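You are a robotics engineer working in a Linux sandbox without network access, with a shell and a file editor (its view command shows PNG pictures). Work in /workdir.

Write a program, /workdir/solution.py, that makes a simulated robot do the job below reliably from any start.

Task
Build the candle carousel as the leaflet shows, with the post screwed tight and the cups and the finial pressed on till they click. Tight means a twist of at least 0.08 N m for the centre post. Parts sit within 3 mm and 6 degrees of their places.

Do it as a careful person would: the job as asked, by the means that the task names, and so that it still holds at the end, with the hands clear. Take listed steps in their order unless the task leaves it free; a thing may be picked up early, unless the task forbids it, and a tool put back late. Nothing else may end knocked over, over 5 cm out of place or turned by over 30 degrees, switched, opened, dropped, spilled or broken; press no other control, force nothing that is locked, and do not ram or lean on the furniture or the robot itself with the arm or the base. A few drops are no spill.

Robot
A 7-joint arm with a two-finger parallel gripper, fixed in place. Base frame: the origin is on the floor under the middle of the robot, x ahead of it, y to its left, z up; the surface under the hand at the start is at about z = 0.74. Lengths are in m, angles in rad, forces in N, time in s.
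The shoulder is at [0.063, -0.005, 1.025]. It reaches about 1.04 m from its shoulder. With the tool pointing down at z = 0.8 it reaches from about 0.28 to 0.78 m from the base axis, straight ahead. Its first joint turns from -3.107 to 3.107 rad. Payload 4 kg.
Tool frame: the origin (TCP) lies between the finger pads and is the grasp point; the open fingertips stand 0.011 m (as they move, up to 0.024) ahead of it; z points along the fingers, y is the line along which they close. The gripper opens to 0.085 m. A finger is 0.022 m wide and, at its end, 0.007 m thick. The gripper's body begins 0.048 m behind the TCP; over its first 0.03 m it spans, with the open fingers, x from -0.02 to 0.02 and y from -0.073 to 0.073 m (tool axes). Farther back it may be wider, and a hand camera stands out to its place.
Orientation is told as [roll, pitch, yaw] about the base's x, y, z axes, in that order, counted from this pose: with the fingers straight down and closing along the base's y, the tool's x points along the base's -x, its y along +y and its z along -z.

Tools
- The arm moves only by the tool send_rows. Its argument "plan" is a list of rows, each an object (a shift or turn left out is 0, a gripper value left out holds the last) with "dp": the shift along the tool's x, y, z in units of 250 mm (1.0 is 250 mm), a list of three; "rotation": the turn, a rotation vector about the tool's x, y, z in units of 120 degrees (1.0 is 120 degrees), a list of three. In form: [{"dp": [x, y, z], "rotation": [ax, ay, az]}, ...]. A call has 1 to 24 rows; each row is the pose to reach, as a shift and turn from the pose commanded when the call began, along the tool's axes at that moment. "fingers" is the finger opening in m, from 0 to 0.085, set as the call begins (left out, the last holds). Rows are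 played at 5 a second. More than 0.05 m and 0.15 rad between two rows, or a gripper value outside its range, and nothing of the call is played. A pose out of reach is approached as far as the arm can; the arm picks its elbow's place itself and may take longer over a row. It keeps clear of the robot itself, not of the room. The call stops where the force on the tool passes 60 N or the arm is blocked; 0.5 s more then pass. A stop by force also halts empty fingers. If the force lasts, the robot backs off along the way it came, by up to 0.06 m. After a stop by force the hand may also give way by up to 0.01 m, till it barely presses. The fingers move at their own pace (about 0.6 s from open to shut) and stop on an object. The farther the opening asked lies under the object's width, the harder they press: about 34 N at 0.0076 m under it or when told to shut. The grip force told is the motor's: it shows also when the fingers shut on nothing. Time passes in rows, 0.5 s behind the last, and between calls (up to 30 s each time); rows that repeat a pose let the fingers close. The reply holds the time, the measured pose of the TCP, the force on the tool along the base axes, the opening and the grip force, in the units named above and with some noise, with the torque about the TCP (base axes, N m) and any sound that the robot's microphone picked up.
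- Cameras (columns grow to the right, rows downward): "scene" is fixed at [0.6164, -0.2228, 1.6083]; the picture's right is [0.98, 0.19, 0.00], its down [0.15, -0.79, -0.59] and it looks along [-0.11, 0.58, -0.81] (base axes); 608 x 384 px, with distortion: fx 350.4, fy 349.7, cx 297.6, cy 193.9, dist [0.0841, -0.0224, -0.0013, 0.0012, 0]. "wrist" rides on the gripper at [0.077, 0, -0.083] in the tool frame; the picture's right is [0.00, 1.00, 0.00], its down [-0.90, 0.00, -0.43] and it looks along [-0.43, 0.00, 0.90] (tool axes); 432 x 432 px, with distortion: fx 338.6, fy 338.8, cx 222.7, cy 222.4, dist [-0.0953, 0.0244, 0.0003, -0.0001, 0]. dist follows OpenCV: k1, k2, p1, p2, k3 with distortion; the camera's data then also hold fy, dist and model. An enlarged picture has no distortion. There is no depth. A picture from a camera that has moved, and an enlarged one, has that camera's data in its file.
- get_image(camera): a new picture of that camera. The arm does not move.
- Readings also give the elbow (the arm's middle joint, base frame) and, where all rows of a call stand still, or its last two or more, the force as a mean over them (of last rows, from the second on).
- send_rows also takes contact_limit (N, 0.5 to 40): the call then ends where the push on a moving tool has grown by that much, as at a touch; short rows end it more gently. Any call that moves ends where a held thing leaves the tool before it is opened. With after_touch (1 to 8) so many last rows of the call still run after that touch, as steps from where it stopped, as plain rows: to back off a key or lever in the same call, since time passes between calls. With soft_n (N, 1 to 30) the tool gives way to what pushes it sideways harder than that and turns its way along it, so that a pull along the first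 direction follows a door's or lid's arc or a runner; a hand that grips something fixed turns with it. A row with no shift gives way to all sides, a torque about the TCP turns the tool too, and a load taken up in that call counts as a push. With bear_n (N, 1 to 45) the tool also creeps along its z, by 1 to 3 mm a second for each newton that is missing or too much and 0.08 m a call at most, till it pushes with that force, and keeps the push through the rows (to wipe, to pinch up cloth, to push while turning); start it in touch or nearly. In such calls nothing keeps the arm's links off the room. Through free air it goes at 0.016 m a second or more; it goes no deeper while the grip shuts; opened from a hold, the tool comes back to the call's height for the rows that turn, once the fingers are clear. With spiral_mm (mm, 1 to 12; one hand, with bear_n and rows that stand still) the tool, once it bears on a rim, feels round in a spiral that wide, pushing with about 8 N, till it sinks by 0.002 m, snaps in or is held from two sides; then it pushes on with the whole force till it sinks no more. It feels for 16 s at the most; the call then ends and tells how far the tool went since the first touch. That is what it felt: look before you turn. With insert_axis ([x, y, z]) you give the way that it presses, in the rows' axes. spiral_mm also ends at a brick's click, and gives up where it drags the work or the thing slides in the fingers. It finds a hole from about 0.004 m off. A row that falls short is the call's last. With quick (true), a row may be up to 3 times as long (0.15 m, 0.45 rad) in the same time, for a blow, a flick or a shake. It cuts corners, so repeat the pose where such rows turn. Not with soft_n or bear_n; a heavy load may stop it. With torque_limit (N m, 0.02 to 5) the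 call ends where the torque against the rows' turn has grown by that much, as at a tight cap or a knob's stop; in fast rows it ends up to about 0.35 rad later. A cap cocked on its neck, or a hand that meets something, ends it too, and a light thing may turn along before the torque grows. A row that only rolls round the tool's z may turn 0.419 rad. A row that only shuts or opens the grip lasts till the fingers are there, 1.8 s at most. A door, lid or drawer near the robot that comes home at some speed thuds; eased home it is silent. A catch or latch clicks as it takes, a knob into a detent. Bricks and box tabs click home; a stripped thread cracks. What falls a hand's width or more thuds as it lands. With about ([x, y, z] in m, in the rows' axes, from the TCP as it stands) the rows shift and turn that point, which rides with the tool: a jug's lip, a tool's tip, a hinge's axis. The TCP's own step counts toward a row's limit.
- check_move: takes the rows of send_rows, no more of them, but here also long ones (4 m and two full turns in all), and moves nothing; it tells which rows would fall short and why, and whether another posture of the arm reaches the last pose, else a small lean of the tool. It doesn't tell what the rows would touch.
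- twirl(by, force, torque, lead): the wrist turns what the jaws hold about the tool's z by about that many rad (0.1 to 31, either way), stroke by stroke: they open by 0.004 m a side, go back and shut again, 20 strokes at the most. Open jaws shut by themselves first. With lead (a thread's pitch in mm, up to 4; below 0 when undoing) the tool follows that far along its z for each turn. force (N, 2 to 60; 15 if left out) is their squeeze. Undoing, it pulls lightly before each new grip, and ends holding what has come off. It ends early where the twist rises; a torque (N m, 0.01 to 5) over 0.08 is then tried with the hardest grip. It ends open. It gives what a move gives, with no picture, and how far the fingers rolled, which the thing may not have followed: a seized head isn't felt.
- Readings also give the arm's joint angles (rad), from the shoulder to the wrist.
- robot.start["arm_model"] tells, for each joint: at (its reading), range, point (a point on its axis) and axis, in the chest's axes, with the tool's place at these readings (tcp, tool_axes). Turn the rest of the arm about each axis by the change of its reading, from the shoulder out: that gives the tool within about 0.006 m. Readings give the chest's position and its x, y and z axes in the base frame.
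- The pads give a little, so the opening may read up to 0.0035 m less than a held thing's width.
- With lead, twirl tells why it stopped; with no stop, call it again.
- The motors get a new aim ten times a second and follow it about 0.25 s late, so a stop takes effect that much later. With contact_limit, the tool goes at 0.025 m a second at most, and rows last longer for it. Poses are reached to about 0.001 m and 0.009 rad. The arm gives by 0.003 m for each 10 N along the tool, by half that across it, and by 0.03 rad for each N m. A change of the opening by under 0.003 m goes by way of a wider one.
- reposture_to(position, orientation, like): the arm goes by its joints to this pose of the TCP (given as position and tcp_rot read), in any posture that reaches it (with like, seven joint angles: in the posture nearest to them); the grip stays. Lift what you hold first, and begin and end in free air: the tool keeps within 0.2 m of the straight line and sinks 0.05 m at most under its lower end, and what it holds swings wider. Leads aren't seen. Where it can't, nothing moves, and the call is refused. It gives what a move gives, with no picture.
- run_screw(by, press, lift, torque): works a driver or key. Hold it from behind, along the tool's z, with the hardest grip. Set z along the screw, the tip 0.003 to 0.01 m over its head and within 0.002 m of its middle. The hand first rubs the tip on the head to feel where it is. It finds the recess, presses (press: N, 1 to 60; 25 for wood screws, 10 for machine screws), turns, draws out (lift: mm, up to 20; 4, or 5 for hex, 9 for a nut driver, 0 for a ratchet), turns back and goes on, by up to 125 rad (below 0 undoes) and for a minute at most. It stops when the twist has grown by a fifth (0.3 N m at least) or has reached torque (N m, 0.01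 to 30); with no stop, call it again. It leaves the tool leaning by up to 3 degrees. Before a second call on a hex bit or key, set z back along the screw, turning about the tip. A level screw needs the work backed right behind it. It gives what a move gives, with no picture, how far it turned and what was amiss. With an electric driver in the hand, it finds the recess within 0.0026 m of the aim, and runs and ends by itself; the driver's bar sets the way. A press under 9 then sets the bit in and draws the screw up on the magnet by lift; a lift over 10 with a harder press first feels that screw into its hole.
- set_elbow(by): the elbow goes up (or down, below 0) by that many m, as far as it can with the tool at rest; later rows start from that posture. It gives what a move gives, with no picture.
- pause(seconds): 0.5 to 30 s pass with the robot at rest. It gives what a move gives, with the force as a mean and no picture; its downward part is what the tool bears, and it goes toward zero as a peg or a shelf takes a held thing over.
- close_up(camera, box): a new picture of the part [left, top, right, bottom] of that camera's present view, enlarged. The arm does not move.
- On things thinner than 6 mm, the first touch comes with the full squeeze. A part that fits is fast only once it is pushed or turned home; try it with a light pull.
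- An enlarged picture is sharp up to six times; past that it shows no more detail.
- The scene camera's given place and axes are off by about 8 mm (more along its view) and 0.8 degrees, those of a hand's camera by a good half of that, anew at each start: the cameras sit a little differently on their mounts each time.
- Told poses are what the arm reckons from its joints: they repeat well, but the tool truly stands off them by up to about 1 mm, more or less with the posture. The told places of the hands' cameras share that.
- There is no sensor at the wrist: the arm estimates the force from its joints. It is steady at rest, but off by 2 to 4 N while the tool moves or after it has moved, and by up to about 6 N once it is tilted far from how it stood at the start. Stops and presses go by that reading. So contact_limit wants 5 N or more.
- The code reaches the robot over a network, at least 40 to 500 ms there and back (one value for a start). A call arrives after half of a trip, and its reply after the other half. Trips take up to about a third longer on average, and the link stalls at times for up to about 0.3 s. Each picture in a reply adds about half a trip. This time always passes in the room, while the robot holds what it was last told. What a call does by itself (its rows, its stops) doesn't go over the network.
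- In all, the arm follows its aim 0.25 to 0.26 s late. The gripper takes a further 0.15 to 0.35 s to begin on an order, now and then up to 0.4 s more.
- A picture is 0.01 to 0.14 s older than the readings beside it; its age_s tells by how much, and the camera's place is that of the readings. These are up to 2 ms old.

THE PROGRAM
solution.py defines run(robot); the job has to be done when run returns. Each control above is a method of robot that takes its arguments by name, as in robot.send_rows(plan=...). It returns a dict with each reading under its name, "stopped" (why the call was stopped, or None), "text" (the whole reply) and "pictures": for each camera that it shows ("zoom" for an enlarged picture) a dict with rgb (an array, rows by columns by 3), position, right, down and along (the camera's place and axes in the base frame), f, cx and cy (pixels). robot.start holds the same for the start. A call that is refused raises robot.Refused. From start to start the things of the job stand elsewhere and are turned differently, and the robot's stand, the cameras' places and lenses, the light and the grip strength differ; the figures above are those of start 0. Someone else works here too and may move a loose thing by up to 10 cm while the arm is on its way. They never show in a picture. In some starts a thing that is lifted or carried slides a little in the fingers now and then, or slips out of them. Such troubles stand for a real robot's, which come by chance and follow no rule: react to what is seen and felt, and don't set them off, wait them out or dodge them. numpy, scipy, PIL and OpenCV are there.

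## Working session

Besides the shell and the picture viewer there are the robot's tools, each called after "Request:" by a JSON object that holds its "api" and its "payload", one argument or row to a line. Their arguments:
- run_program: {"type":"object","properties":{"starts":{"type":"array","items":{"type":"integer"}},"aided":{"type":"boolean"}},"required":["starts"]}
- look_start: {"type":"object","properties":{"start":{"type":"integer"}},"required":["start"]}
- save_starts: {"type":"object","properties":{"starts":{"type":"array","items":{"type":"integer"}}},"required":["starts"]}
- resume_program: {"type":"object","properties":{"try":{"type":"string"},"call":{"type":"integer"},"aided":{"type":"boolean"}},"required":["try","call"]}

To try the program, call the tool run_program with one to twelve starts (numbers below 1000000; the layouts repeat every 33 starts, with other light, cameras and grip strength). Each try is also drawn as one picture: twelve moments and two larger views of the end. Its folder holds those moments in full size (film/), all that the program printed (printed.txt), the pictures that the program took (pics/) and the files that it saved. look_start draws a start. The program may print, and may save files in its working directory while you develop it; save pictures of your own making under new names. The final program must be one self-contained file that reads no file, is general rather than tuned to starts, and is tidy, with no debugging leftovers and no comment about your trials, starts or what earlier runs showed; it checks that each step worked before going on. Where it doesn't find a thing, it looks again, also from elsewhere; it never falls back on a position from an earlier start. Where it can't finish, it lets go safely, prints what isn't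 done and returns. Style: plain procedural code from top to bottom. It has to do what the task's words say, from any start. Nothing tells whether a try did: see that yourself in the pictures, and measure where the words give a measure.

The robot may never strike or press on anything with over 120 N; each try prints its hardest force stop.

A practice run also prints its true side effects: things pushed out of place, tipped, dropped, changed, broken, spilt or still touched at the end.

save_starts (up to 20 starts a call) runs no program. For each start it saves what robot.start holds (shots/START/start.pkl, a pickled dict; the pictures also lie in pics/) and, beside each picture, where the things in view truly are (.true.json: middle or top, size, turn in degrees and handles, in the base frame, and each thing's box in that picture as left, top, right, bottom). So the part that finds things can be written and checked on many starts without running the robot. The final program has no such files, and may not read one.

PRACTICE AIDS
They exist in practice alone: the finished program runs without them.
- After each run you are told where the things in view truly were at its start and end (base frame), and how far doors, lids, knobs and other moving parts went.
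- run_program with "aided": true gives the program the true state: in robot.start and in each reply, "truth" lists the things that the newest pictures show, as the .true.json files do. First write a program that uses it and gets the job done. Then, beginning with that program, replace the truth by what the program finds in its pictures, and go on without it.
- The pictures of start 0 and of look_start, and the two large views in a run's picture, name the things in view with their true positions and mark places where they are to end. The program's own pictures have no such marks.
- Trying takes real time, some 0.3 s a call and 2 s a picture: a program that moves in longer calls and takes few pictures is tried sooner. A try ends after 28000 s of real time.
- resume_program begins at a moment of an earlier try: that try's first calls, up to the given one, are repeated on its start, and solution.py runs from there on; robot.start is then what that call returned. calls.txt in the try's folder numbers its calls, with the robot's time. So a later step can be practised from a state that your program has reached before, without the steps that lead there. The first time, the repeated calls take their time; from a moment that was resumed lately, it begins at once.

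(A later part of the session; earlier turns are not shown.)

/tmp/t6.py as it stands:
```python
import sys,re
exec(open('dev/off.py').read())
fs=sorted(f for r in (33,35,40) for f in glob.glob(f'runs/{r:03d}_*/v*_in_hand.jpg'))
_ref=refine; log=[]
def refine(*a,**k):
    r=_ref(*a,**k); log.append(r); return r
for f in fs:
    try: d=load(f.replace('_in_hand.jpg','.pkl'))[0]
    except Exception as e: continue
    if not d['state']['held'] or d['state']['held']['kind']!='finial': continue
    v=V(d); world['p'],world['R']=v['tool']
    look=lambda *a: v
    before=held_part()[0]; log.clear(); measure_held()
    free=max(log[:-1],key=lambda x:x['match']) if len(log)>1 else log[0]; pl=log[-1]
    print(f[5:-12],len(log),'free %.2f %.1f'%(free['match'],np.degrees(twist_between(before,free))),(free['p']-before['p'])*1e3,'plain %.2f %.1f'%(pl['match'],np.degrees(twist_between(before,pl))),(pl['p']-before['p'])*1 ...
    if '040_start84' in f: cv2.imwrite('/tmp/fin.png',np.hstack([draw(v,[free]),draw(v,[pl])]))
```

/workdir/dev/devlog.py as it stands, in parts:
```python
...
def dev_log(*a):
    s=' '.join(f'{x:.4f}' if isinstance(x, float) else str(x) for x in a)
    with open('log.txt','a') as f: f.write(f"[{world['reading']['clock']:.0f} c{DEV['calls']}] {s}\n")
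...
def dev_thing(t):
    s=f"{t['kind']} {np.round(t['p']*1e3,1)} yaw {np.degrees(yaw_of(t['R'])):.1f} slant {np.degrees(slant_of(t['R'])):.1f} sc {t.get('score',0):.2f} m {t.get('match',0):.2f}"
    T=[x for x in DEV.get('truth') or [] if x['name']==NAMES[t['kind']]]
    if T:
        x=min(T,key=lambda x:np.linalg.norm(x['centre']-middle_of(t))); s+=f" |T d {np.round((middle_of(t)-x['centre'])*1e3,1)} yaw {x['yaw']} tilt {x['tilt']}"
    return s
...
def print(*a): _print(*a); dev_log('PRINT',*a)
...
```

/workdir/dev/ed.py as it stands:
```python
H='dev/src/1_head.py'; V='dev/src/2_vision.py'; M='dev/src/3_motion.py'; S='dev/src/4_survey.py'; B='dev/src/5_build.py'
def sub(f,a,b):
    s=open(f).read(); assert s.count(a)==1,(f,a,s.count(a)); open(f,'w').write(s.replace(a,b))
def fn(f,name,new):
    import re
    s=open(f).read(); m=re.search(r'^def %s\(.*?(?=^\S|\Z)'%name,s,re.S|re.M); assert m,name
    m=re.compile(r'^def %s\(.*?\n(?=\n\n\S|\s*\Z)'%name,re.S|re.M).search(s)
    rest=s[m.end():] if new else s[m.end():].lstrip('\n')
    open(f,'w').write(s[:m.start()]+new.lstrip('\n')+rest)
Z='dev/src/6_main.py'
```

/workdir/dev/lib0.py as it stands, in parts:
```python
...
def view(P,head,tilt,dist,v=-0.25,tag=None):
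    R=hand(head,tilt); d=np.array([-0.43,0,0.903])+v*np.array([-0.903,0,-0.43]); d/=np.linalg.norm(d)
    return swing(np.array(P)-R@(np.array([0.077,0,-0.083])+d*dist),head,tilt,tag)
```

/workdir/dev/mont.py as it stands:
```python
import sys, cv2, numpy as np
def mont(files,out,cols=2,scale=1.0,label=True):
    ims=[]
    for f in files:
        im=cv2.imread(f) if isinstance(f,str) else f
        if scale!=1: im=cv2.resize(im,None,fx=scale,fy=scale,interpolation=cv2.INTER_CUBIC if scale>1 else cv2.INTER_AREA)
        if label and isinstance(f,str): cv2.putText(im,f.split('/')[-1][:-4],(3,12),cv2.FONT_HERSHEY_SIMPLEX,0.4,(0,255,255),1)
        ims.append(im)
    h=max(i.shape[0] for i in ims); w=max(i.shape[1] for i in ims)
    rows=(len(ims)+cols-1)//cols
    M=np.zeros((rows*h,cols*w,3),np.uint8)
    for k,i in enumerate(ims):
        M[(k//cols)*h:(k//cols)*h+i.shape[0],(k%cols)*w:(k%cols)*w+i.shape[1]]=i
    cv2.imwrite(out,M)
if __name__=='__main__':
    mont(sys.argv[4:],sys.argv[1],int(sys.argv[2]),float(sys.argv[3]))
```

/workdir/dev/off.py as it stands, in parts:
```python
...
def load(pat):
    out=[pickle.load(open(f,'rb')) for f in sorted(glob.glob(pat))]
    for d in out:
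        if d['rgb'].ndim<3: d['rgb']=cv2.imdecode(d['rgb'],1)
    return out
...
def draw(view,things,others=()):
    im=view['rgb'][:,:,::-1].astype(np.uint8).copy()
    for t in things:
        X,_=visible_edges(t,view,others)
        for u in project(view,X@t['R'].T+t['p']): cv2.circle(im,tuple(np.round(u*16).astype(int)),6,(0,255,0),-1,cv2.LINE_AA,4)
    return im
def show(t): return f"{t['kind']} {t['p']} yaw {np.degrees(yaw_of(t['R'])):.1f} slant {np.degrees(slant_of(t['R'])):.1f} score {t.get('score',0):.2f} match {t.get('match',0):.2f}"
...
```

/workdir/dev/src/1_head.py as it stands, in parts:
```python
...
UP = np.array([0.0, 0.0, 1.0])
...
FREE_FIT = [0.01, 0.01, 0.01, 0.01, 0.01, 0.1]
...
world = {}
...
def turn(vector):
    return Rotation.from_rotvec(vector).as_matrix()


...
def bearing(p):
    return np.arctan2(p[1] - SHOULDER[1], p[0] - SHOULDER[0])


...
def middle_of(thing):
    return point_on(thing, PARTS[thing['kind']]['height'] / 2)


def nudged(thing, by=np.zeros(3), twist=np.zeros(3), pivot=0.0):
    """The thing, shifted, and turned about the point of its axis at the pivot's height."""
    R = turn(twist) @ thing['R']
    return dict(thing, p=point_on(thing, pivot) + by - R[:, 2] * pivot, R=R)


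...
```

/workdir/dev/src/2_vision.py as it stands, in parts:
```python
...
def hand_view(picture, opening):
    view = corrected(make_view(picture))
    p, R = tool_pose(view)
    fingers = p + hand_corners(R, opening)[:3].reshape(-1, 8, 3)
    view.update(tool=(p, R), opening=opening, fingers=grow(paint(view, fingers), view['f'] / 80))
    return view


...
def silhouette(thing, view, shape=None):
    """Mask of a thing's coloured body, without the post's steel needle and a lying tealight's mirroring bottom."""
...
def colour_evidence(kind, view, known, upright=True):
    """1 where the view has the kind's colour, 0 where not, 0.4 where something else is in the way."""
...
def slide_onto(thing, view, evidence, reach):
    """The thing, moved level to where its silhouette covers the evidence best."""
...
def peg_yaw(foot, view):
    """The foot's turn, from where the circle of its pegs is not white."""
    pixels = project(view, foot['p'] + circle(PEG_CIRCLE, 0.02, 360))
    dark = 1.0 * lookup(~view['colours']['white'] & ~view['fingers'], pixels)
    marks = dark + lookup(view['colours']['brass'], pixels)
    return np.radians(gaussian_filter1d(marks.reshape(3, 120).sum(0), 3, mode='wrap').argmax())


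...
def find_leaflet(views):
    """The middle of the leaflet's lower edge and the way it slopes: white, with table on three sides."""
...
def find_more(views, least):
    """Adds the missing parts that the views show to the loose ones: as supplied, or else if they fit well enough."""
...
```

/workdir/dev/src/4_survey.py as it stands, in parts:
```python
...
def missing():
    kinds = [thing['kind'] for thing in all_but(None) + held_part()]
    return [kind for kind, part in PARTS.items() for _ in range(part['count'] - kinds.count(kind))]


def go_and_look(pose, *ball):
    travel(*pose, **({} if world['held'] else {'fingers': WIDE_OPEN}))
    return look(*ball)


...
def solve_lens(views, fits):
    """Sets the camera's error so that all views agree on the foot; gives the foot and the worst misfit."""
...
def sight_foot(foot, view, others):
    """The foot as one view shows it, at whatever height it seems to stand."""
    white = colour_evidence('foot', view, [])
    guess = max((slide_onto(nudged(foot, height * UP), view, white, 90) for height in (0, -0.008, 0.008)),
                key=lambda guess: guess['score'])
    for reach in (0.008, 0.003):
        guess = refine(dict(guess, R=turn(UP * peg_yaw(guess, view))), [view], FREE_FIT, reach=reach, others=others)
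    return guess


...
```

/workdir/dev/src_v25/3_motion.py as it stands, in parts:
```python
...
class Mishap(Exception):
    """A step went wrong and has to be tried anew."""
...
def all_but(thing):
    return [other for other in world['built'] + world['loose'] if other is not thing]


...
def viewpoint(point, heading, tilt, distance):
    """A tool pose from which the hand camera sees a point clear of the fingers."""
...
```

```bash
cd /workdir && cat > /tmp/e.py <<'EOF'
exec(open('dev/ed.py').read())
fn(S,'calibrate','''
def calibrate():
    """Looks at the foot from all sides to learn how the hand camera sits on its mount."""
    if 'foot' in missing():
        raise Mishap('the foot is not to be seen')
    foot = next(thing for thing in world['loose'] if thing['kind'] == 'foot')
    others, side = all_but(foot), np.sign(world['reading']['joint angles'][6] + 1e-6)
    views = []
    for roll, tilt, distance in ((0, 0.6, 0.3), (1.1, -0.1, 0.22), (2.3, 0.1, 0.32), (-0.3, -0.15, 0.2),
                                 (-1.2, 0.1, 0.32), (-2.3, 0, 0.21)):
        fits = [refine(foot, [view], FREE_FIT, others=others) for view in views]
        pose = viewpoint(foot['p'], bearing(foot['p']) + side * roll, tilt, distance)
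        views.append(go_and_look(pose, middle_of(foot), 0.105))
        fits.append(sight_foot(foot, views[-1], others))
        foot, misfit = solve_lens(views, fits)
        dev_log('lens', world['lens error'] * 1e3, 'misfit', misfit, dev_thing(fits[-1]))  #D
        world['dbg'] = world.get('dbg', [])[:len(fits) - 1] + [(round(float(misfit)), round(fits[-1]['score'], 2))]
        if fits[-1]['score'] < 0.3 or misfit > 8:
            world['lens error'] = np.zeros(6)
            raise Mishap('the views of the foot disagree')
    foot = solve_lens(views, [refine(foot, [view], FREE_FIT, others=others) for view in views])[0]
    dev_log('lens', world['lens error'] * 1e3, 'misfit', misfit, dev_thing(foot))  #D
    blueness = [view['colours']['blueness'][view['colours']['white'] & (silhouette(foot, view) > 0)] for view in views]
    world.update(loose=others, built=[dict(foot, slot=0, blueness=np.median(np.concatenate(blueness)))])
''')
EOF
python3 /tmp/e.py; (python3 dev/t6.py 0 > /tmp/a0 & python3 dev/t6.py 1 > /tmp/a1; wait); cat /tmp/a0 /tmp/a1 | sed -E 's/leaflet True missing.*\|//' | cut -c1-220
```

```text
040_start107 None  de [-0.   0.  -0.   0.1  0.   0.1] dyaw 0.2 [(2, 0.98), (2, 0.9), (2, 0.95), (2, 0.88), (2, 0.95), (2, 0.94)]
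040_start107 0.02  de [ 0.   0.  -0.   0.1 -0.4  1.2] dyaw 0.1 [(4, 0.98), (4, 0.93), (4, 0.95), (4, 0.88), (4, 0.95), (4, 0.94)]
040_start107 -0.02  de [ 0.  -0.1  0.1 -0.1 -0.5  2. ] dyaw 0.0 [(4, 0.96), (4, 0.93), (4, 0.95), (4, 0.86), (4, 0.95), (4, 0.93)]
040_start138 None  de [ 0. -0.  0. -0. -0.  0.] dyaw -0.3 [(0, 0.95), (1, 0.98), (1, 0.95), (1, 0.92), (1, 0.95), (1, 0.94)]
040_start138 0.02  de [ 0.1  0.1 -0.1  0.3 -1.   3.3] dyaw -0.5 [(4, 0.95), (4, 0.98), (4, 0.95), (4, 0.92), (4, 0.95), (4, 0.94)]
040_start138 -0.02  de [-0.  -0.   0.1  0.   0.4 -1.2] dyaw -0.2 [(4, 0.96), (4, 0.94), (4, 0.95), (4, 0.92), (4, 0.95), (4, 0.94)]
040_start141 None  de [ 0.  0. -0.  0. -0. -0.] dyaw 0.1 [(1, 0.95), (1, 0.95), (1, 0.95), (1, 0.9), (1, 0.95), (1, 0.95)]
040_start141 0.02  de [-0.   0.  -0.   0.1  0.3 -1.5] dyaw 0.2 [(4, 0.95), (4, 0.98), (4, 0.95), (4, 0.9), (4, 0.95), (4, 0.95)]
040_start141 -0.02  de [-0.   0.   0.1  0.2  0.3 -0.9] dyaw 0.1 [(4, 0.96), (4, 0.93), (4, 0.95), (4, 0.89), (4, 0.95), (4, 0.95)]
040_start143 None  de [ 0.   0.  -0.   0.1 -0.   0. ] dyaw 0.2 [(2, 0.98), (2, 0.94), (2, 0.95), (2, 0.9), (2, 0.95), (2, 0.95)]
040_start143 0.02  de [ 0.   0.  -0.   0.1 -0.2  0.4] dyaw 0.2 [(4, 0.98), (4, 0.91), (4, 0.95), (4, 0.9), (4, 0.95), (4, 0.95)]
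040_start143 -0.02  de [-0.1 -0.   0.1  0.1  0.5 -1.7] dyaw 0.3 [(4, 0.96), (4, 0.95), (4, 0.95), (4, 0.9), (4, 0.95), (4, 0.95)]
040_start145 None  de [ 0. -0.  0. -0. -0. -0.] dyaw -0.6 [(1, 0.96), (1, 0.95), (1, 0.95), (1, 0.9), (1, 0.95), (1, 0.94)]
040_start145 0.02  de [ 0.1 -0.  -0.1 -0.2 -0.7  1.3] dyaw -0.7 [(4, 0.98), (4, 0.97), (4, 0.95), (4, 0.9), (4, 0.95), (4, 0.94)]
040_start145 -0.02  de [ 0.1 -0.2  0.2 -0.4 -0.2 -0.4] dyaw -0.6 [(4, 0.95), (4, 0.97), (4, 0.95), (4, 0.88), (4, 0.95), (4, 0.92)]
041_start146 None  de [ 0. -0.  0. -0. -0. -0.] dyaw 0.3 [(1, 0.96), (2, 0.94), (2, 0.95), (2, 0.93), (2, 0.95), (2, 0.95)]
041_start146 0.02  de [ 0.1  0.  -0.1  0.1 -0.7  1.5] dyaw 0.2 [(4, 0.98), (4, 0.96), (4, 0.95), (4, 0.93), (4, 0.95), (4, 0.95)]
041_start146 -0.02  de [-0.  -0.1  0.1 -0.2  0.1 -0.3] dyaw 0.3 [(4, 0.96), (4, 0.96), (4, 0.95), (4, 0.93), (4, 0.95), (4, 0.94)]
041_start148 None  de [ 0. -0.  0. -0. -0.  0.] dyaw -0.6 [(1, 0.96), (1, 0.93), (1, 0.95), (1, 0.91), (2, 0.95), (2, 0.94)]
041_start148 0.02  de [-0.  -0.1 -0.1 -0.3  0.4 -1.2] dyaw -0.6 [(4, 0.97), (4, 0.98), (4, 0.95), (4, 0.93), (4, 0.95), (4, 0.94)]
041_start148 -0.02  de [ 0.2 -0.2  0.1 -0.5 -1.1  3.2] dyaw -0.8 [(4, 0.96), (4, 0.93), (4, 0.95), (4, 0.9), (4, 0.95), (4, 0.93)]
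041_start150 None  de [ 0.  -0.   0.  -0.  -0.  -0.1] dyaw 0.1 [(1, 0.96), (1, 0.91), (1, 0.95), (1, 0.95), (1, 0.95), (6, 0.93)]
041_start150 0.02  de [-0.1 -0.1 -0.1 -0.3  0.7 -2.4] dyaw 0.2 [(4, 0.98), (4, 0.92), (4, 0.95), (4, 0.95), (4, 0.95), (6, 0.93)]
041_start150 -0.02  de [-0.  -0.1  0.1 -0.3  0.4 -2.2] dyaw 0.2 [(4, 0.95), (4, 0.94), (4, 0.95), (4, 0.93), (4, 0.95), (6, 0.93)]
041_start167 None  de [-0.  0.  0.  0.  0. -0.] dyaw 0.1 [(0, 0.98), (0, 0.97), (1, 0.95), (1, 0.95), (1, 0.95), (1, 0.94)]
041_start167 0.02  de [ 0.   0.1 -0.1  0.3 -0.5  2.1] dyaw 0.0 [(4, 0.98), (4, 0.93), (4, 0.95), (4, 0.95), (4, 0.95), (4, 0.94)]
041_start167 -0.02  de [-0.2 -0.1  0.1 -0.1  1.4 -3.7] dyaw 0.4 [(4, 0.95), (4, 0.98), (4, 0.95), (4, 0.95), (4, 0.95), (4, 0.95)]
041_start169 None  de [-0. -0.  0. -0.  0.  0.] dyaw -0.1 [(1, 0.96), (1, 0.97), (1, 0.95), (1, 0.92), (1, 0.95), (1, 0.92)]
041_start169 0.02  de [-0.   0.  -0.1 -0.   0.   0.3] dyaw -0.1 [(4, 0.95), (4, 0.97), (4, 0.95), (4, 0.93), (4, 0.95), (4, 0.92)]
041_start169 -0.02  de [ 0.  -0.   0.1 -0.  -0.5  2.5] dyaw -0.2 [(4, 0.97), (4, 0.97), (4, 0.95), (4, 0.92), (4, 0.95), (4, 0.92)]
040_start116 None  de [-0.  0. -0.  0.  0. -0.] dyaw 0.4 [(0, 0.98), (1, 0.93), (1, 0.95), (2, 0.92), (3, 0.95), (3, 0.95)]
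040_start116 0.02  de [-0.1  0.  -0.1  0.1  0.8 -1.4] dyaw 0.5 [(4, 0.95), (4, 0.96), (4, 0.95), (4, 0.92), (4, 0.95), (4, 0.95)]
040_start116 -0.02  de [ 0.  -0.   0.1  0.  -0.1  0.7] dyaw 0.4 [(4, 0.96), (4, 0.94), (4, 0.95), (4, 0.93), (4, 0.95), (4, 0.94)]
040_start136 None  de [-0. -0. -0. -0.  0. -0.] dyaw -0.1 [(1, 0.95), (1, 0.98), (1, 0.95), (2, 0.94), (2, 0.95), (2, 0.92)]
040_start136 0.02  de [-0.   0.1 -0.1  0.1 -0.   0.6] dyaw -0.2 [(4, 0.94), (4, 0.91), (4, 0.95), (4, 0.94), (4, 0.95), (4, 0.92)]
040_start136 -0.02  de [-0.1 -0.   0.1  0.   0.3 -0.1] dyaw -0.1 [(4, 0.97), (4, 0.98), (4, 0.95), (4, 0.94), (4, 0.95), (4, 0.92)]
040_start139 None  de [ 0.  0. -0.  0. -0. -0.] dyaw -0.4 [(2, 0.96), (2, 0.96), (2, 0.95), (2, 0.9), (2, 0.95), (2, 0.94)]
040_start139 0.02  de [ 0.2  0.  -0.1  0.  -1.2  3.8] dyaw -0.6 [(4, 0.98), (4, 0.95), (4, 0.95), (4, 0.93), (4, 0.95), (4, 0.94)]
040_start139 -0.02  de [-0.   0.   0.   0.1  0.3 -1.2] dyaw -0.3 [(4, 0.96), (4, 0.96), (4, 0.95), (4, 0.91), (4, 0.95), (4, 0.95)]
040_start142 None  de [-0. -0.  0. -0.  0. -0.] dyaw -0.7 [(0, 0.96), (1, 0.93), (1, 0.95), (1, 0.96), (2, 0.95), (2, 0.92)]
040_start142 0.02  de [-0.   0.1 -0.1  0.1  0.2 -0.5] dyaw -0.7 [(4, 0.93), (4, 0.84), (4, 0.95), (4, 0.96), (4, 0.95), (4, 0.92)]
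040_start142 -0.02  de [-0.1 -0.   0.1  0.1  0.3 -0.5] dyaw -0.7 [(4, 0.97), (4, 0.94), (4, 0.95), (4, 0.94), (4, 0.95), (4, 0.92)]
040_start144 None  de [-0. -0.  0. -0.  0.  0.] dyaw -0.2 [(1, 0.98), (1, 0.91), (1, 0.95), (2, 0.94), (1, 0.95), (2, 0.93)]
040_start144 0.02  de [-0.   0.1 -0.1  0.2  0.1  0.1] dyaw -0.2 [(4, 0.98), (4, 0.95), (4, 0.95), (4, 0.94), (4, 0.95), (4, 0.93)]
040_start144 -0.02  de [-0.  -0.   0.1  0.1  0.3 -1. ] dyaw -0.1 [(4, 0.97), (4, 0.97), (4, 0.95), (4, 0.94), (4, 0.95), (4, 0.93)]
040_start84 None  de [-0. -0.  0. -0. -0.  0.] dyaw 0.4 [(2, 0.96), (2, 0.95), (2, 0.95), (2, 0.94), (2, 0.95), (2, 0.93)]
040_start84 0.02  de [-0.1  0.  -0.1  0.   0.8 -2.2] dyaw 0.5 [(4, 0.98), (4, 0.97), (4, 0.95), (4, 0.93), (4, 0.95), (4, 0.93)]
040_start84 -0.02  de [-0.1 -0.1  0.1 -0.1  0.3 -0.4] dyaw 0.4 [(4, 0.97), (4, 0.95), (4, 0.95), (4, 0.93), (4, 0.95), (4, 0.94)]
041_start147 None  de [ 0. -0.  0. -0. -0.  0.] dyaw -0.3 [(1, 0.96), (1, 0.92), (1, 0.95), (1, 0.94), (1, 0.95), (1, 0.93)]
041_start147 0.02  de [-0.1  0.  -0.1  0.   0.5 -1.3] dyaw -0.2 [(4, 0.94), (4, 0.92), (4, 0.95), (4, 0.93), (4, 0.95), (4, 0.93)]
041_start147 -0.02  de [-0.1 -0.1  0.1 -0.3  0.6 -1.5] dyaw -0.2 [(4, 0.96), (4, 0.98), (4, 0.95), (4, 0.94), (4, 0.95), (4, 0.93)]
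041_start149 None  de [-0.  0.  0.  0.  0.  0.] dyaw -0.0 [(1, 0.95), (1, 0.89), (1, 0.95), (1, 0.92), (1, 0.95), (1, 0.96)]
041_start149 0.02  de [-0.   0.1 -0.1  0.2  0.2 -0.7] dyaw -0.0 [(4, 0.97), (4, 0.89), (4, 0.95), (4, 0.92), (4, 0.95), (4, 0.96)]
041_start149 -0.02  de [-0.   0.   0.1  0.2  0.   0.1] dyaw -0.1 [(4, 0.97), (4, 0.88), (4, 0.95), (4, 0.92), (4, 0.95), (4, 0.95)]
041_start151 None  de [ 0.  0.  0.  0. -0.  0.] dyaw 0.0 [(1, 0.95), (1, 0.96), (1, 0.95), (1, 0.92), (1, 0.95), (1, 0.94)]
041_start151 0.02  de [-0.1  0.1 -0.1  0.3  0.8 -1.8] dyaw 0.2 [(4, 0.92), (4, 0.94), (4, 0.95), (4, 0.92), (4, 0.95), (4, 0.94)]
041_start151 -0.02  de [-0.  -0.   0.1  0.1  0.2 -0.3] dyaw 0.1 [(4, 0.96), (4, 0.97), (4, 0.95), (4, 0.93), (4, 0.95), (4, 0.95)]
041_start166 None  de [-0. -0. -0. -0.  0. -0.] dyaw 0.0 [(1, 0.98), (1, 0.98), (1, 0.95), (1, 0.94), (1, 0.95), (1, 0.94)]
041_start166 0.02  de [-0.1  0.  -0.1  0.   0.7 -2.1] dyaw 0.1 [(4, 0.98), (4, 0.92), (4, 0.95), (4, 0.93), (4, 0.95), (4, 0.94)]
041_start166 -0.02  de [-0.  -0.   0.1 -0.   0.2 -0.9] dyaw 0.1 [(4, 0.96), (4, 0.89), (4, 0.95), (4, 0.93), (4, 0.95), (4, 0.93)]
041_start168 None  de [ 0. -0.  0. -0. -0.  0.] dyaw -0.0 [(0, 0.97), (1, 0.98), (1, 0.95), (2, 0.96), (2, 0.95), (2, 0.91)]
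041_start168 0.02  de [ 0.   0.  -0.1  0.   0.1 -1. ] dyaw 0.1 [(4, 0.94), (4, 0.96), (4, 0.95), (4, 0.96), (4, 0.95), (4, 0.91)]
041_start168 -0.02  de [ 0.1  0.1  0.1  0.3 -0.7  1.5] dyaw -0.1 [(4, 0.97), (4, 0.92), (4, 0.95), (4, 0.96), (4, 0.95), (4, 0.91)]
041_start170 None  the views of the foot disagree
041_start170 0.02  the views of the foot disagree
041_start170 -0.02  the views of the foot disagree
```

```bash
cd /workdir && cat > /tmp/t10.py <<'EOF'
exec(open('dev/off.py').read())
import re
ims=[]
for dd,n in (('runs/041_start170',18),('runs/041_start150',None)):
    log=open(dd+'/log.txt').read()
    n=int(re.search(r'STEP post.*?  v(\d+) ',log,re.S).group(1))
    P=lambda k: load(f'{dd}/v{k:03d}.pkl')[0]
    W=lambda k: hand_view(P(k),P(k)['width'])
    world.update({'lens error':np.zeros(6),'leaflet':None,'built':[],'loose':[],'held':None,'empty spots':[],'reading':{'joint angles':[0]*7}})
    views=[W(k) for k in range(3)]
    world['leaflet']=find_leaflet(views); find_more(views,1.4)
    it=iter(range(n-6,n)); go_and_look=lambda *a: W(next(it)); viewpoint=lambda *a: None
    if '_s' not in globals():
        _s=solve_lens
        def solve_lens(vs,fs):
            ims.append(draw(vs[-1],[fs[-1]]))
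            r=_s(vs,fs); print(show(fs[-1]),r[1],world['lens error']*1e3); return r[0],0
    calibrate()
cv2.imwrite('/tmp/m.png',np.vstack([np.hstack(ims[:3]),np.hstack(ims[3:5]+ims[12:13])]))
EOF
python3 /tmp/t10.py
```

```text
foot [0.5268 0.3781 0.7577] yaw 52.1 slant 0.3 score 0.97 match 0.89 3.439486734940688 [ 0.0251  2.7476 17.1974 -0.3005  4.5798 -0.7317]
foot [0.5273 0.3746 0.7407] yaw 52.1 slant 0.1 score 0.94 match 0.92 3.473061634843116 [ 2.1648  2.1892 17.3653  0.3951  5.2738  0.291 ]
foot [0.5283 0.3771 0.7443] yaw 52.2 slant 0.9 score 0.94 match 0.74 9.857141952280168 [ 1.6367  1.639  17.6227 -1.5148  4.1583  0.0134]
foot [0.5278 0.3763 0.74  ] yaw 52.0 slant 0.3 score 0.96 match 0.88 3.3029204427122663 [ 1.716   2.2056 16.5146  1.5087  4.3896  2.7399]
foot [0.5285 0.3765 0.741 ] yaw 51.9 slant 0.3 score 0.94 match 0.83 3.29393942513059 [ 1.6669  2.4282 16.4697  2.5383  4.3775  2.4441]
foot [0.529  0.3764 0.7408] yaw 51.9 slant 0.2 score 0.92 match 0.89 3.2907926943605523 [ 1.7512  2.5842 16.454   3.1256  4.1374  2.5692]
foot [0.529  0.3764 0.7409] yaw 51.9 slant 0.2 score 0.00 match 0.89 3.29073582813288 [ 1.7548  2.5999 16.4537  3.1808  4.1207  2.5919]
foot [0.4516 0.384  0.7427] yaw 36.2 slant 0.5 score 0.96 match 0.93 0.7944893990358937 [-0.0024  0.3223  1.995  -7.9449 -2.9152  0.4616]
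foot [0.4488 0.3801 0.7408] yaw 36.2 slant 0.1 score 0.91 match 0.95 0.9672365482857312 [ 3.185   0.1917  2.3738 -6.6459 -3.4377  1.6762]
foot [0.4517 0.3818 0.7399] yaw 36.2 slant 0.3 score 0.95 match 0.89 0.8789029490733751 [ 2.8522  0.3163  2.0789 -6.0447 -3.568   2.8181]
foot [0.451  0.3817 0.74  ] yaw 36.1 slant 0.1 score 0.95 match 0.97 1.2804085382201742 [ 3.1157  0.0901  1.8659 -6.6711 -4.3777  3.4006]
foot [0.4516 0.3816 0.7401] yaw 36.1 slant 0.1 score 0.95 match 0.90 1.1973606870171964 [ 3.1197  0.0942  1.8573 -6.7154 -4.2917  3.4666]
foot [0.451  0.3805 0.7423] yaw 36.3 slant 0.6 score 0.93 match 0.79 6.035124207611707 [ 2.9039 -0.0188  2.2254 -7.3554 -3.5877  2.8024]
foot [0.451  0.382  0.7399] yaw 36.1 slant 0.1 score 0.00 match 0.93 1.3672794001976876 [ 2.7385 -0.0253  1.7837 -7.0697 -3.2041  3.0446]
```

View /tmp/m.png

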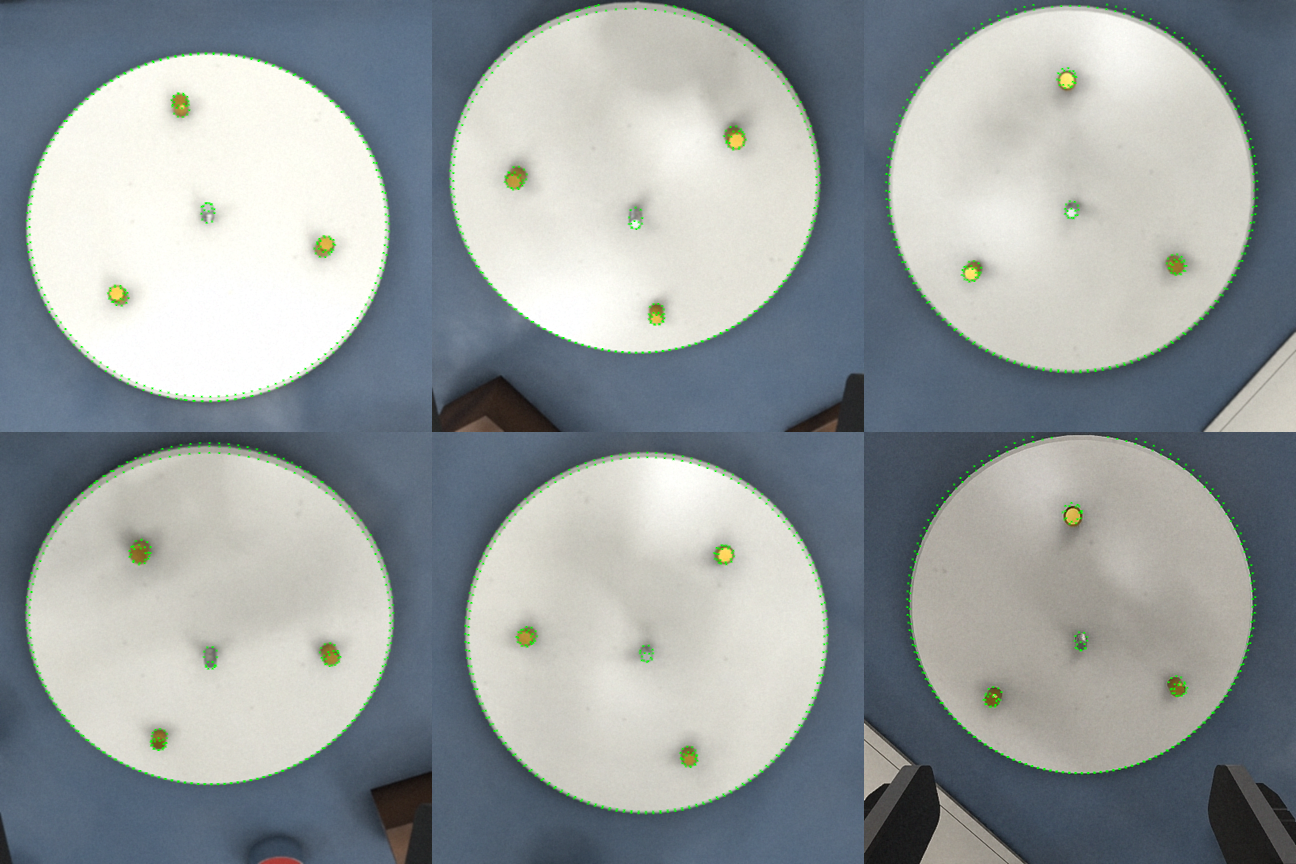

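```bash
cd /workdir && cat > /tmp/e.py <<'EOF'
exec(open('dev/ed.py').read())
sub(S,"for reach in (0.008, 0.003):","for reach in (0.003, 0.002):")
sub(S,"""        if fits[-1]['score'] < 0.3 or misfit > 8:
            world['lens error'] = np.zeros(6)
            raise Mishap('the views of the foot disagree')
    foot = solve_lens(views, [refine(foot, [view], FREE_FIT, others=others) for view in views])[0]
    dev_log('lens', world['lens error'] * 1e3, 'misfit', misfit, dev_thing(foot))  #D
""","""        if fits[-1]['score'] < 0.3 or misfit > 30:
            break
    for _ in range(2):
        fits = [refine(foot, [view], FREE_FIT, others=others) for view in views]
        foot, misfit = solve_lens(views, fits)
        dev_log('lens', world['lens error'] * 1e3, 'misfit', misfit, dev_thing(foot))  #D
    world['dbg'].append(round(min(fit['match'] for fit in fits), 2).item())
    if len(views) < 6 or misfit > 8 or min(fit['match'] for fit in fits) < 0.5:
        world['lens error'] = np.zeros(6)
        raise Mishap('the views of the foot disagree')
""")
EOF
python3 /tmp/e.py; (python3 dev/t6.py 0 > /tmp/a0 & python3 dev/t6.py 1 > /tmp/a1; wait); cat /tmp/a0 /tmp/a1 | sed -E 's/leaflet True missing.*\|//; s/, 0\.[0-9]+\)/)/g' | cut -c1-220
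```

```text
040_start107 None  de [-0.   0.  -0.   0.1  0.   0.1] dyaw 0.2 [(2), (2), (10), (2), (12), (2), 0.87]
040_start107 0.02  de [ 0.   0.  -0.   0.1 -0.4  1.2] dyaw 0.1 [(4), (4), (10), (4), (12), (4), 0.87]
040_start107 -0.02  de [ 0.  -0.1  0.1 -0.1 -0.5  2. ] dyaw 0.0 [(4), (4), (4), (4), (12), (4), 0.87]
040_start138 None  de [ 0. -0.  0. -0. -0. -0.] dyaw -0.3 [(1), (1), (1), (1), (1), (1), 0.87]
040_start138 0.02  de [ 0.1  0.1 -0.1  0.3 -1.   3.3] dyaw -0.5 [(4), (4), (4), (4), (4), (4), 0.87]
040_start138 -0.02  de [-0.  -0.   0.1  0.   0.4 -1.2] dyaw -0.2 [(4), (4), (5), (4), (4), (4), 0.87]
040_start141 None  de [ 0.  0. -0.  0. -0. -0.] dyaw 0.1 [(1), (4), (6), (1), (13), (1), 0.9]
040_start141 0.02  de [-0.   0.  -0.   0.1  0.3 -1.5] dyaw 0.2 [(4), (4), (11), (4), (13), (4), 0.9]
040_start141 -0.02  de [-0.   0.   0.1  0.2  0.3 -0.9] dyaw 0.1 [(4), (4), (11), (4), (13), (4), 0.9]
040_start143 None  de [-0.   0.  -0.   0.1 -0.   0. ] dyaw 0.2 [(2), (3), (5), (2), (12), (2), 0.83]
040_start143 0.02  de [ 0.   0.  -0.   0.1 -0.2  0.3] dyaw 0.2 [(4), (4), (4), (4), (12), (4), 0.83]
040_start143 -0.02  de [-0.1 -0.   0.1  0.1  0.5 -1.7] dyaw 0.3 [(4), (4), (4), (4), (12), (4), 0.83]
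040_start145 None  de [ 0. -0.  0. -0. -0. -0.] dyaw -0.6 [(1), (1), (11), (1), (12), (1), 0.89]
040_start145 0.02  de [ 0.1 -0.  -0.1 -0.2 -0.7  1.3] dyaw -0.7 [(4), (4), (10), (4), (12), (4), 0.89]
040_start145 -0.02  de [ 0.1 -0.2  0.2 -0.4 -0.2 -0.4] dyaw -0.6 [(4), (4), (11), (4), (12), (4), 0.89]
041_start146 None  de [ 0. -0.  0. -0. -0. -0.] dyaw 0.3 [(1), (2), (2), (2), (2), (2), 0.82]
041_start146 0.02  de [ 0.1  0.  -0.1  0.1 -0.7  1.5] dyaw 0.2 [(4), (4), (10), (4), (4), (4), 0.82]
041_start146 -0.02  de [-0.  -0.1  0.1 -0.2  0.1 -0.3] dyaw 0.3 [(4), (4), (4), (4), (4), (4), 0.82]
041_start148 None  de [ 0. -0.  0. -0. -0.  0.] dyaw -0.6 [(1), (4), (5), (1), (13), (2), 0.87]
041_start148 0.02  de [-0.  -0.1 -0.1 -0.3  0.4 -1.2] dyaw -0.6 [(5), (5), (7), (4), (13), (4), 0.87]
041_start148 -0.02  de [ 0.2 -0.2  0.1 -0.5 -1.1  3.2] dyaw -0.8 [(4), (4), (5), (4), (13), (4), 0.87]
041_start150 None  de [-0. -0.  0. -0.  0.  0.] dyaw 0.1 [(1), (4), (5), (1), (1), (1), 0.89]
041_start150 0.02  de [-0.1 -0.1 -0.1 -0.2  0.7 -2.3] dyaw 0.2 [(4), (4), (5), (4), (4), (4), 0.89]
041_start150 -0.02  de [-0.  -0.1  0.1 -0.2  0.5 -2. ] dyaw 0.2 [(4), (4), (10), (4), (4), (4), 0.89]
041_start167 None  de [-0. -0.  0. -0.  0.  0.] dyaw 0.1 [(0), (0), (11), (1), (13), (1), 0.88]
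041_start167 0.02  de [ 0.   0.1 -0.1  0.3 -0.5  2.1] dyaw 0.0 [(4), (4), (5), (4), (13), (4), 0.88]
041_start167 -0.02  de [-0.2 -0.1  0.1 -0.1  1.4 -3.7] dyaw 0.4 [(4), (4), (11), (4), (4), (4), 0.88]
041_start169 None  de [-0. -0.  0. -0.  0.  0.] dyaw -0.1 [(1), (1), (1), (1), (12), (1), 0.86]
041_start169 0.02  de [-0.   0.  -0.1 -0.   0.   0.3] dyaw -0.1 [(4), (4), (4), (4), (12), (4), 0.85]
041_start169 -0.02  de [ 0.  -0.   0.1 -0.  -0.5  2.5] dyaw -0.2 [(4), (4), (4), (4), (12), (4), 0.85]
040_start116 None  de [ 0.  0. -0.  0. -0.  0.] dyaw 0.4 [(1), (1), (11), (2), (12), (3), 0.82]
040_start116 0.02  de [-0.1  0.  -0.1  0.1  0.7 -1.4] dyaw 0.5 [(4), (4), (11), (4), (12), (4), 0.82]
040_start116 -0.02  de [ 0.  -0.   0.1  0.  -0.1  0.7] dyaw 0.4 [(4), (4), (4), (4), (5), (4), 0.82]
040_start136 None  de [-0. -0. -0. -0.  0. -0.] dyaw -0.1 [(1), (1), (11), (2), (12), (2), 0.88]
040_start136 0.02  de [-0.   0.1 -0.1  0.1 -0.   0.6] dyaw -0.2 [(4), (4), (11), (4), (13), (4), 0.88]
040_start136 -0.02  de [-0.1 -0.   0.1  0.   0.3 -0.1] dyaw -0.1 [(4), (4), (11), (4), (12), (4), 0.88]
040_start139 None  de [ 0. -0.  0. -0. -0. -0.] dyaw -0.4 [(2), (2), (11), (2), (13), (2), 0.87]
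040_start139 0.02  de [ 0.2  0.  -0.1  0.  -1.2  3.8] dyaw -0.6 [(4), (4), (4), (4), (13), (4), 0.87]
040_start139 -0.02  de [-0.   0.   0.   0.1  0.3 -1.3] dyaw -0.3 [(4), (4), (11), (4), (13), (4), 0.87]
040_start142 None  de [-0. -0.  0. -0.  0. -0.] dyaw -0.7 [(1), (4), (1), (1), (14), (2), 0.9]
040_start142 0.02  de [-0.   0.1 -0.1  0.1  0.2 -0.5] dyaw -0.7 [(4), (4), (11), (4), (14), (4), 0.9]
040_start142 -0.02  de [-0.1 -0.   0.1  0.1  0.3 -0.5] dyaw -0.7 [(3), (3), (5), (5), (4), (4), 0.9]
040_start144 None  de [-0. -0.  0. -0.  0.  0.] dyaw -0.2 [(1), (3), (4), (4), (1), (2), 0.84]
040_start144 0.02  de [-0.   0.1 -0.1  0.2  0.1  0.1] dyaw -0.2 [(4), (4), (4), (4), (4), (4), 0.84]
040_start144 -0.02  de [-0.  -0.   0.1  0.1  0.3 -1. ] dyaw -0.1 [(4), (4), (10), (4), (13), (4), 0.84]
040_start84 None  de [ 0. -0.  0. -0. -0. -0.] dyaw 0.4 [(2), (2), (11), (2), (12), (2), 0.9]
040_start84 0.02  de [-0.1  0.  -0.1  0.   0.8 -2.2] dyaw 0.5 [(4), (4), (11), (4), (12), (4), 0.91]
040_start84 -0.02  de [-0.1 -0.1  0.1 -0.1  0.3 -0.4] dyaw 0.4 [(4), (4), (4), (4), (12), (4), 0.91]
041_start147 None  de [ 0. -0.  0. -0. -0.  0.] dyaw -0.3 [(1), (3), (5), (2), (13), (1), 0.88]
041_start147 0.02  de [-0.1  0.  -0.1  0.   0.5 -1.3] dyaw -0.2 [(4), (4), (5), (4), (13), (4), 0.88]
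041_start147 -0.02  de [-0.1 -0.1  0.1 -0.3  0.6 -1.5] dyaw -0.2 [(4), (4), (11), (4), (13), (4), 0.87]
041_start149 None  de [-0.  0. -0.  0.  0.  0.] dyaw -0.0 [(1), (1), (1), (1), (1), (1), 0.88]
041_start149 0.02  de [-0.   0.1 -0.1  0.2  0.2 -0.7] dyaw -0.0 [(4), (4), (10), (4), (4), (4), 0.88]
041_start149 -0.02  de [-0.   0.   0.1  0.2  0.   0.1] dyaw -0.1 [(4), (4), (4), (4), (4), (4), 0.88]
041_start151 None  de [ 0. -0.  0. -0. -0.  0.] dyaw 0.0 [(1), (1), (1), (1), (1), (1), 0.83]
041_start151 0.02  de [-0.1  0.1 -0.1  0.3  0.8 -1.8] dyaw 0.2 [(4), (4), (4), (4), (4), (4), 0.83]
041_start151 -0.02  de [-0.  -0.   0.1  0.1  0.2 -0.3] dyaw 0.1 [(4), (4), (4), (4), (4), (4), 0.83]
041_start166 None  de [ 0. -0.  0. -0. -0.  0.] dyaw 0.0 [(1), (1), (11), (1), (12), (1), 0.84]
041_start166 0.02  de [-0.1  0.  -0.1  0.   0.7 -2.1] dyaw 0.1 [(4), (4), (4), (4), (13), (4), 0.84]
041_start166 -0.02  de [-0.  -0.   0.1 -0.   0.2 -0.9] dyaw 0.1 [(4), (4), (11), (4), (12), (4), 0.84]
041_start168 None  de [-0. -0.  0. -0. -0.  0.] dyaw -0.0 [(0), (1), (1), (2), (13), (2), 0.86]
041_start168 0.02  de [ 0.   0.  -0.1  0.   0.1 -1. ] dyaw 0.1 [(4), (4), (4), (4), (13), (4), 0.86]
041_start168 -0.02  de [ 0.1  0.1  0.1  0.3 -0.7  1.5] dyaw -0.1 [(4), (3), (4), (6), (4), (4), 0.86]
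041_start170 None  de [-0.   1.  -0.   3.4 -0.   0.7] dyaw -0.1 [(3), (3), (10), (3), (12), (3), 0.83]
041_start170 0.02  de [ 0.1  1.  -0.   3.5 -0.4  1.4] dyaw -0.1 [(4), (4), (10), (4), (12), (4), 0.83]
041_start170 -0.02  de [-0.1  1.   0.1  3.5  0.7 -0.8] dyaw -0.0 [(4), (4), (4), (4), (12), (4), 0.83]
```

```bash
cd /workdir && cat > /tmp/e.py <<'EOF'
exec(open('dev/ed.py').read())
fn(S,'sight_foot','''
def sight_foot(foot, view, others):
    """The foot as one view shows it, at whatever height it seems to stand."""
    white = colour_evidence('foot', view, [])
    fits = [slide_onto(nudged(foot, height * UP), view, white, 90) for height in (0, -0.008, 0.008)]
    for reach in (0.005, 0.002):
        fits = [refine(dict(fit, R=turn(UP * peg_yaw(fit, view))), [view], FREE_FIT, reach=reach, others=others)
                for fit in fits]
    return max(fits, key=lambda fit: fit['match'])
''')
EOF
python3 /tmp/e.py; (python3 dev/t6.py 0 > /tmp/a0 & python3 dev/t6.py 1 > /tmp/a1; wait); cat /tmp/a0 /tmp/a1 | sed -E 's/leaflet True missing.*\|//; s/de \[.*dyaw//' | cut -c1-220 | awk 'NR%2==0 || /disagree/ || /\([0-9][0-9],/ || /\([5-9],/'
```

```text
Still running in the background as job /tmp/bash_jobs.1000/ab1c8657bbbe (pid 12358).
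```

```bash
cat /tmp/bash_jobs.1000/ab1c8657bbbe/stdout | tail -60; cat /tmp/bash_jobs.1000/ab1c8657bbbe/stderr | tail; cd /workdir; wc -l dev/src/*.py; grep -n "dbg" dev/src/*.py
```

```text
040_start107 0.02   0.1 [(4, 0.98), (4, 0.79), (4, 0.95), (4, 0.86), (4, 0.94), (4, 0.94), 0.87]
040_start138 None   -0.3 [(0, 0.95), (1, 0.98), (1, 0.95), (1, 0.92), (1, 0.95), (1, 0.94), 0.87]
040_start138 -0.02   -0.2 [(4, 0.96), (4, 0.84), (4, 0.95), (4, 0.92), (4, 0.95), (4, 0.94), 0.87]
040_start141 0.02   0.2 [(4, 0.64), (4, 0.98), (4, 0.95), (4, 0.9), (4, 0.94), (4, 0.64), 0.9]
040_start143 None   0.2 [(2, 0.98), (2, 0.91), (2, 0.95), (2, 0.9), (2, 0.69), (2, 0.61), 0.83]
040_start143 -0.02   0.3 [(4, 0.96), (4, 0.94), (4, 0.95), (4, 0.9), (4, 0.94), (4, 0.61), 0.83]
040_start145 0.02   -0.7 [(4, 0.72), (4, 0.97), (4, 0.95), (4, 0.88), (4, 0.94), (4, 0.94), 0.89]
041_start146 None   0.3 [(1, 0.96), (2, 0.81), (2, 0.95), (2, 0.93), (2, 0.95), (2, 0.95), 0.82]
041_start146 -0.02   0.3 [(4, 0.96), (4, 0.96), (4, 0.94), (4, 0.92), (4, 0.95), (4, 0.6), 0.82]
041_start148 0.02   -0.6 [(4, 0.81), (4, 0.98), (4, 0.94), (4, 0.92), (4, 0.95), (4, 0.94), 0.87]
041_start150 None   0.1 [(1, 0.61), (1, 0.9), (1, 0.95), (1, 0.95), (1, 0.95), (1, 0.93), 0.89]
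041_start150 -0.02   0.2 [(4, 0.95), (4, 0.94), (4, 0.95), (4, 0.93), (4, 0.95), (4, 0.93), 0.89]
041_start167 0.02   0.0 [(4, 0.73), (4, 0.86), (4, 0.95), (4, 0.95), (4, 0.71), (4, 0.94), 0.88]
041_start169 None   -0.1 [(1, 0.96), (1, 0.97), (1, 0.95), (1, 0.91), (1, 0.94), (1, 0.92), 0.86]
041_start169 -0.02   -0.2 [(4, 0.97), (4, 0.97), (4, 0.95), (4, 0.92), (4, 0.94), (4, 0.92), 0.85]
040_start116 0.02   0.5 [(4, 0.66), (4, 0.96), (4, 0.93), (4, 0.61), (4, 0.95), (4, 0.95), 0.82]
040_start136 None   -0.1 [(1, 0.95), (1, 0.98), (1, 0.95), (2, 0.94), (2, 0.94), (2, 0.92), 0.88]
040_start136 -0.02   -0.1 [(4, 0.97), (4, 0.98), (4, 0.94), (4, 0.94), (4, 0.94), (4, 0.92), 0.88]
040_start139 0.02   -0.6 [(4, 0.81), (4, 0.76), (4, 0.94), (4, 0.93), (4, 0.94), (4, 0.94), 0.87]
040_start142 None   -0.7 [(0, 0.88), (1, 0.78), (1, 0.94), (1, 0.96), (2, 0.93), (2, 0.92), 0.9]
040_start142 -0.02   -0.7 [(4, 0.91), (4, 0.83), (4, 0.94), (4, 0.96), (4, 0.93), (4, 0.92), 0.9]
040_start144 0.02   -0.2 [(4, 0.7), (4, 0.67), (4, 0.95), (4, 0.94), (4, 0.95), (4, 0.64), 0.84]
040_start84 None   0.4 [(2, 0.96), (2, 0.95), (2, 0.94), (2, 0.94), (2, 0.94), (2, 0.62), 0.9]
040_start84 -0.02   0.4 [(4, 0.97), (4, 0.95), (4, 0.95), (4, 0.93), (4, 0.94), (4, 0.62), 0.91]
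041_start147 0.02   -0.2 [(4, 0.64), (4, 0.88), (4, 0.94), (4, 0.93), (4, 0.93), (4, 0.93), 0.88]
041_start149 None   -0.0 [(1, 0.95), (1, 0.89), (1, 0.95), (1, 0.62), (1, 0.95), (1, 0.96), 0.88]
041_start149 -0.02   -0.1 [(4, 0.97), (4, 0.88), (4, 0.95), (4, 0.92), (4, 0.94), (4, 0.95), 0.88]
041_start151 0.02   0.2 [(4, 0.66), (4, 0.93), (4, 0.95), (4, 0.92), (4, 0.95), (4, 0.94), 0.83]
041_start166 None   0.0 [(1, 0.98), (1, 0.98), (1, 0.93), (1, 0.94), (1, 0.94), (1, 0.92), 0.84]
041_start166 -0.02   0.1 [(4, 0.96), (4, 0.9), (4, 0.95), (4, 0.93), (4, 0.94), (4, 0.92), 0.84]
041_start168 0.02   0.1 [(4, 0.64), (4, 0.94), (4, 0.95), (4, 0.96), (4, 0.95), (4, 0.6), 0.86]
041_start170 None   -0.1 [(3, 0.8), (3, 0.9), (3, 0.93), (3, 0.94), (3, 0.94), (3, 0.92), 0.83]
041_start170 -0.02   -0.0 [(4, 0.96), (4, 0.92), (4, 0.93), (4, 0.94), (4, 0.94), (4, 0.92), 0.83]
  228 dev/src/1_head.py
  516 dev/src/2_vision.py
  279 dev/src/3_motion.py
  180 dev/src/4_survey.py
  732 dev/src/5_build.py
  113 dev/src/6_main.py
 2048 total
dev/src/4_survey.py:166:        world['dbg'] = world.get('dbg', [])[:len(fits) - 1] + [(round(float(misfit)), round(fits[-1]['score'], 2))]
dev/src/4_survey.py:173:    world['dbg'].append(round(min(fit['match'] for fit in fits), 2).item())
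```

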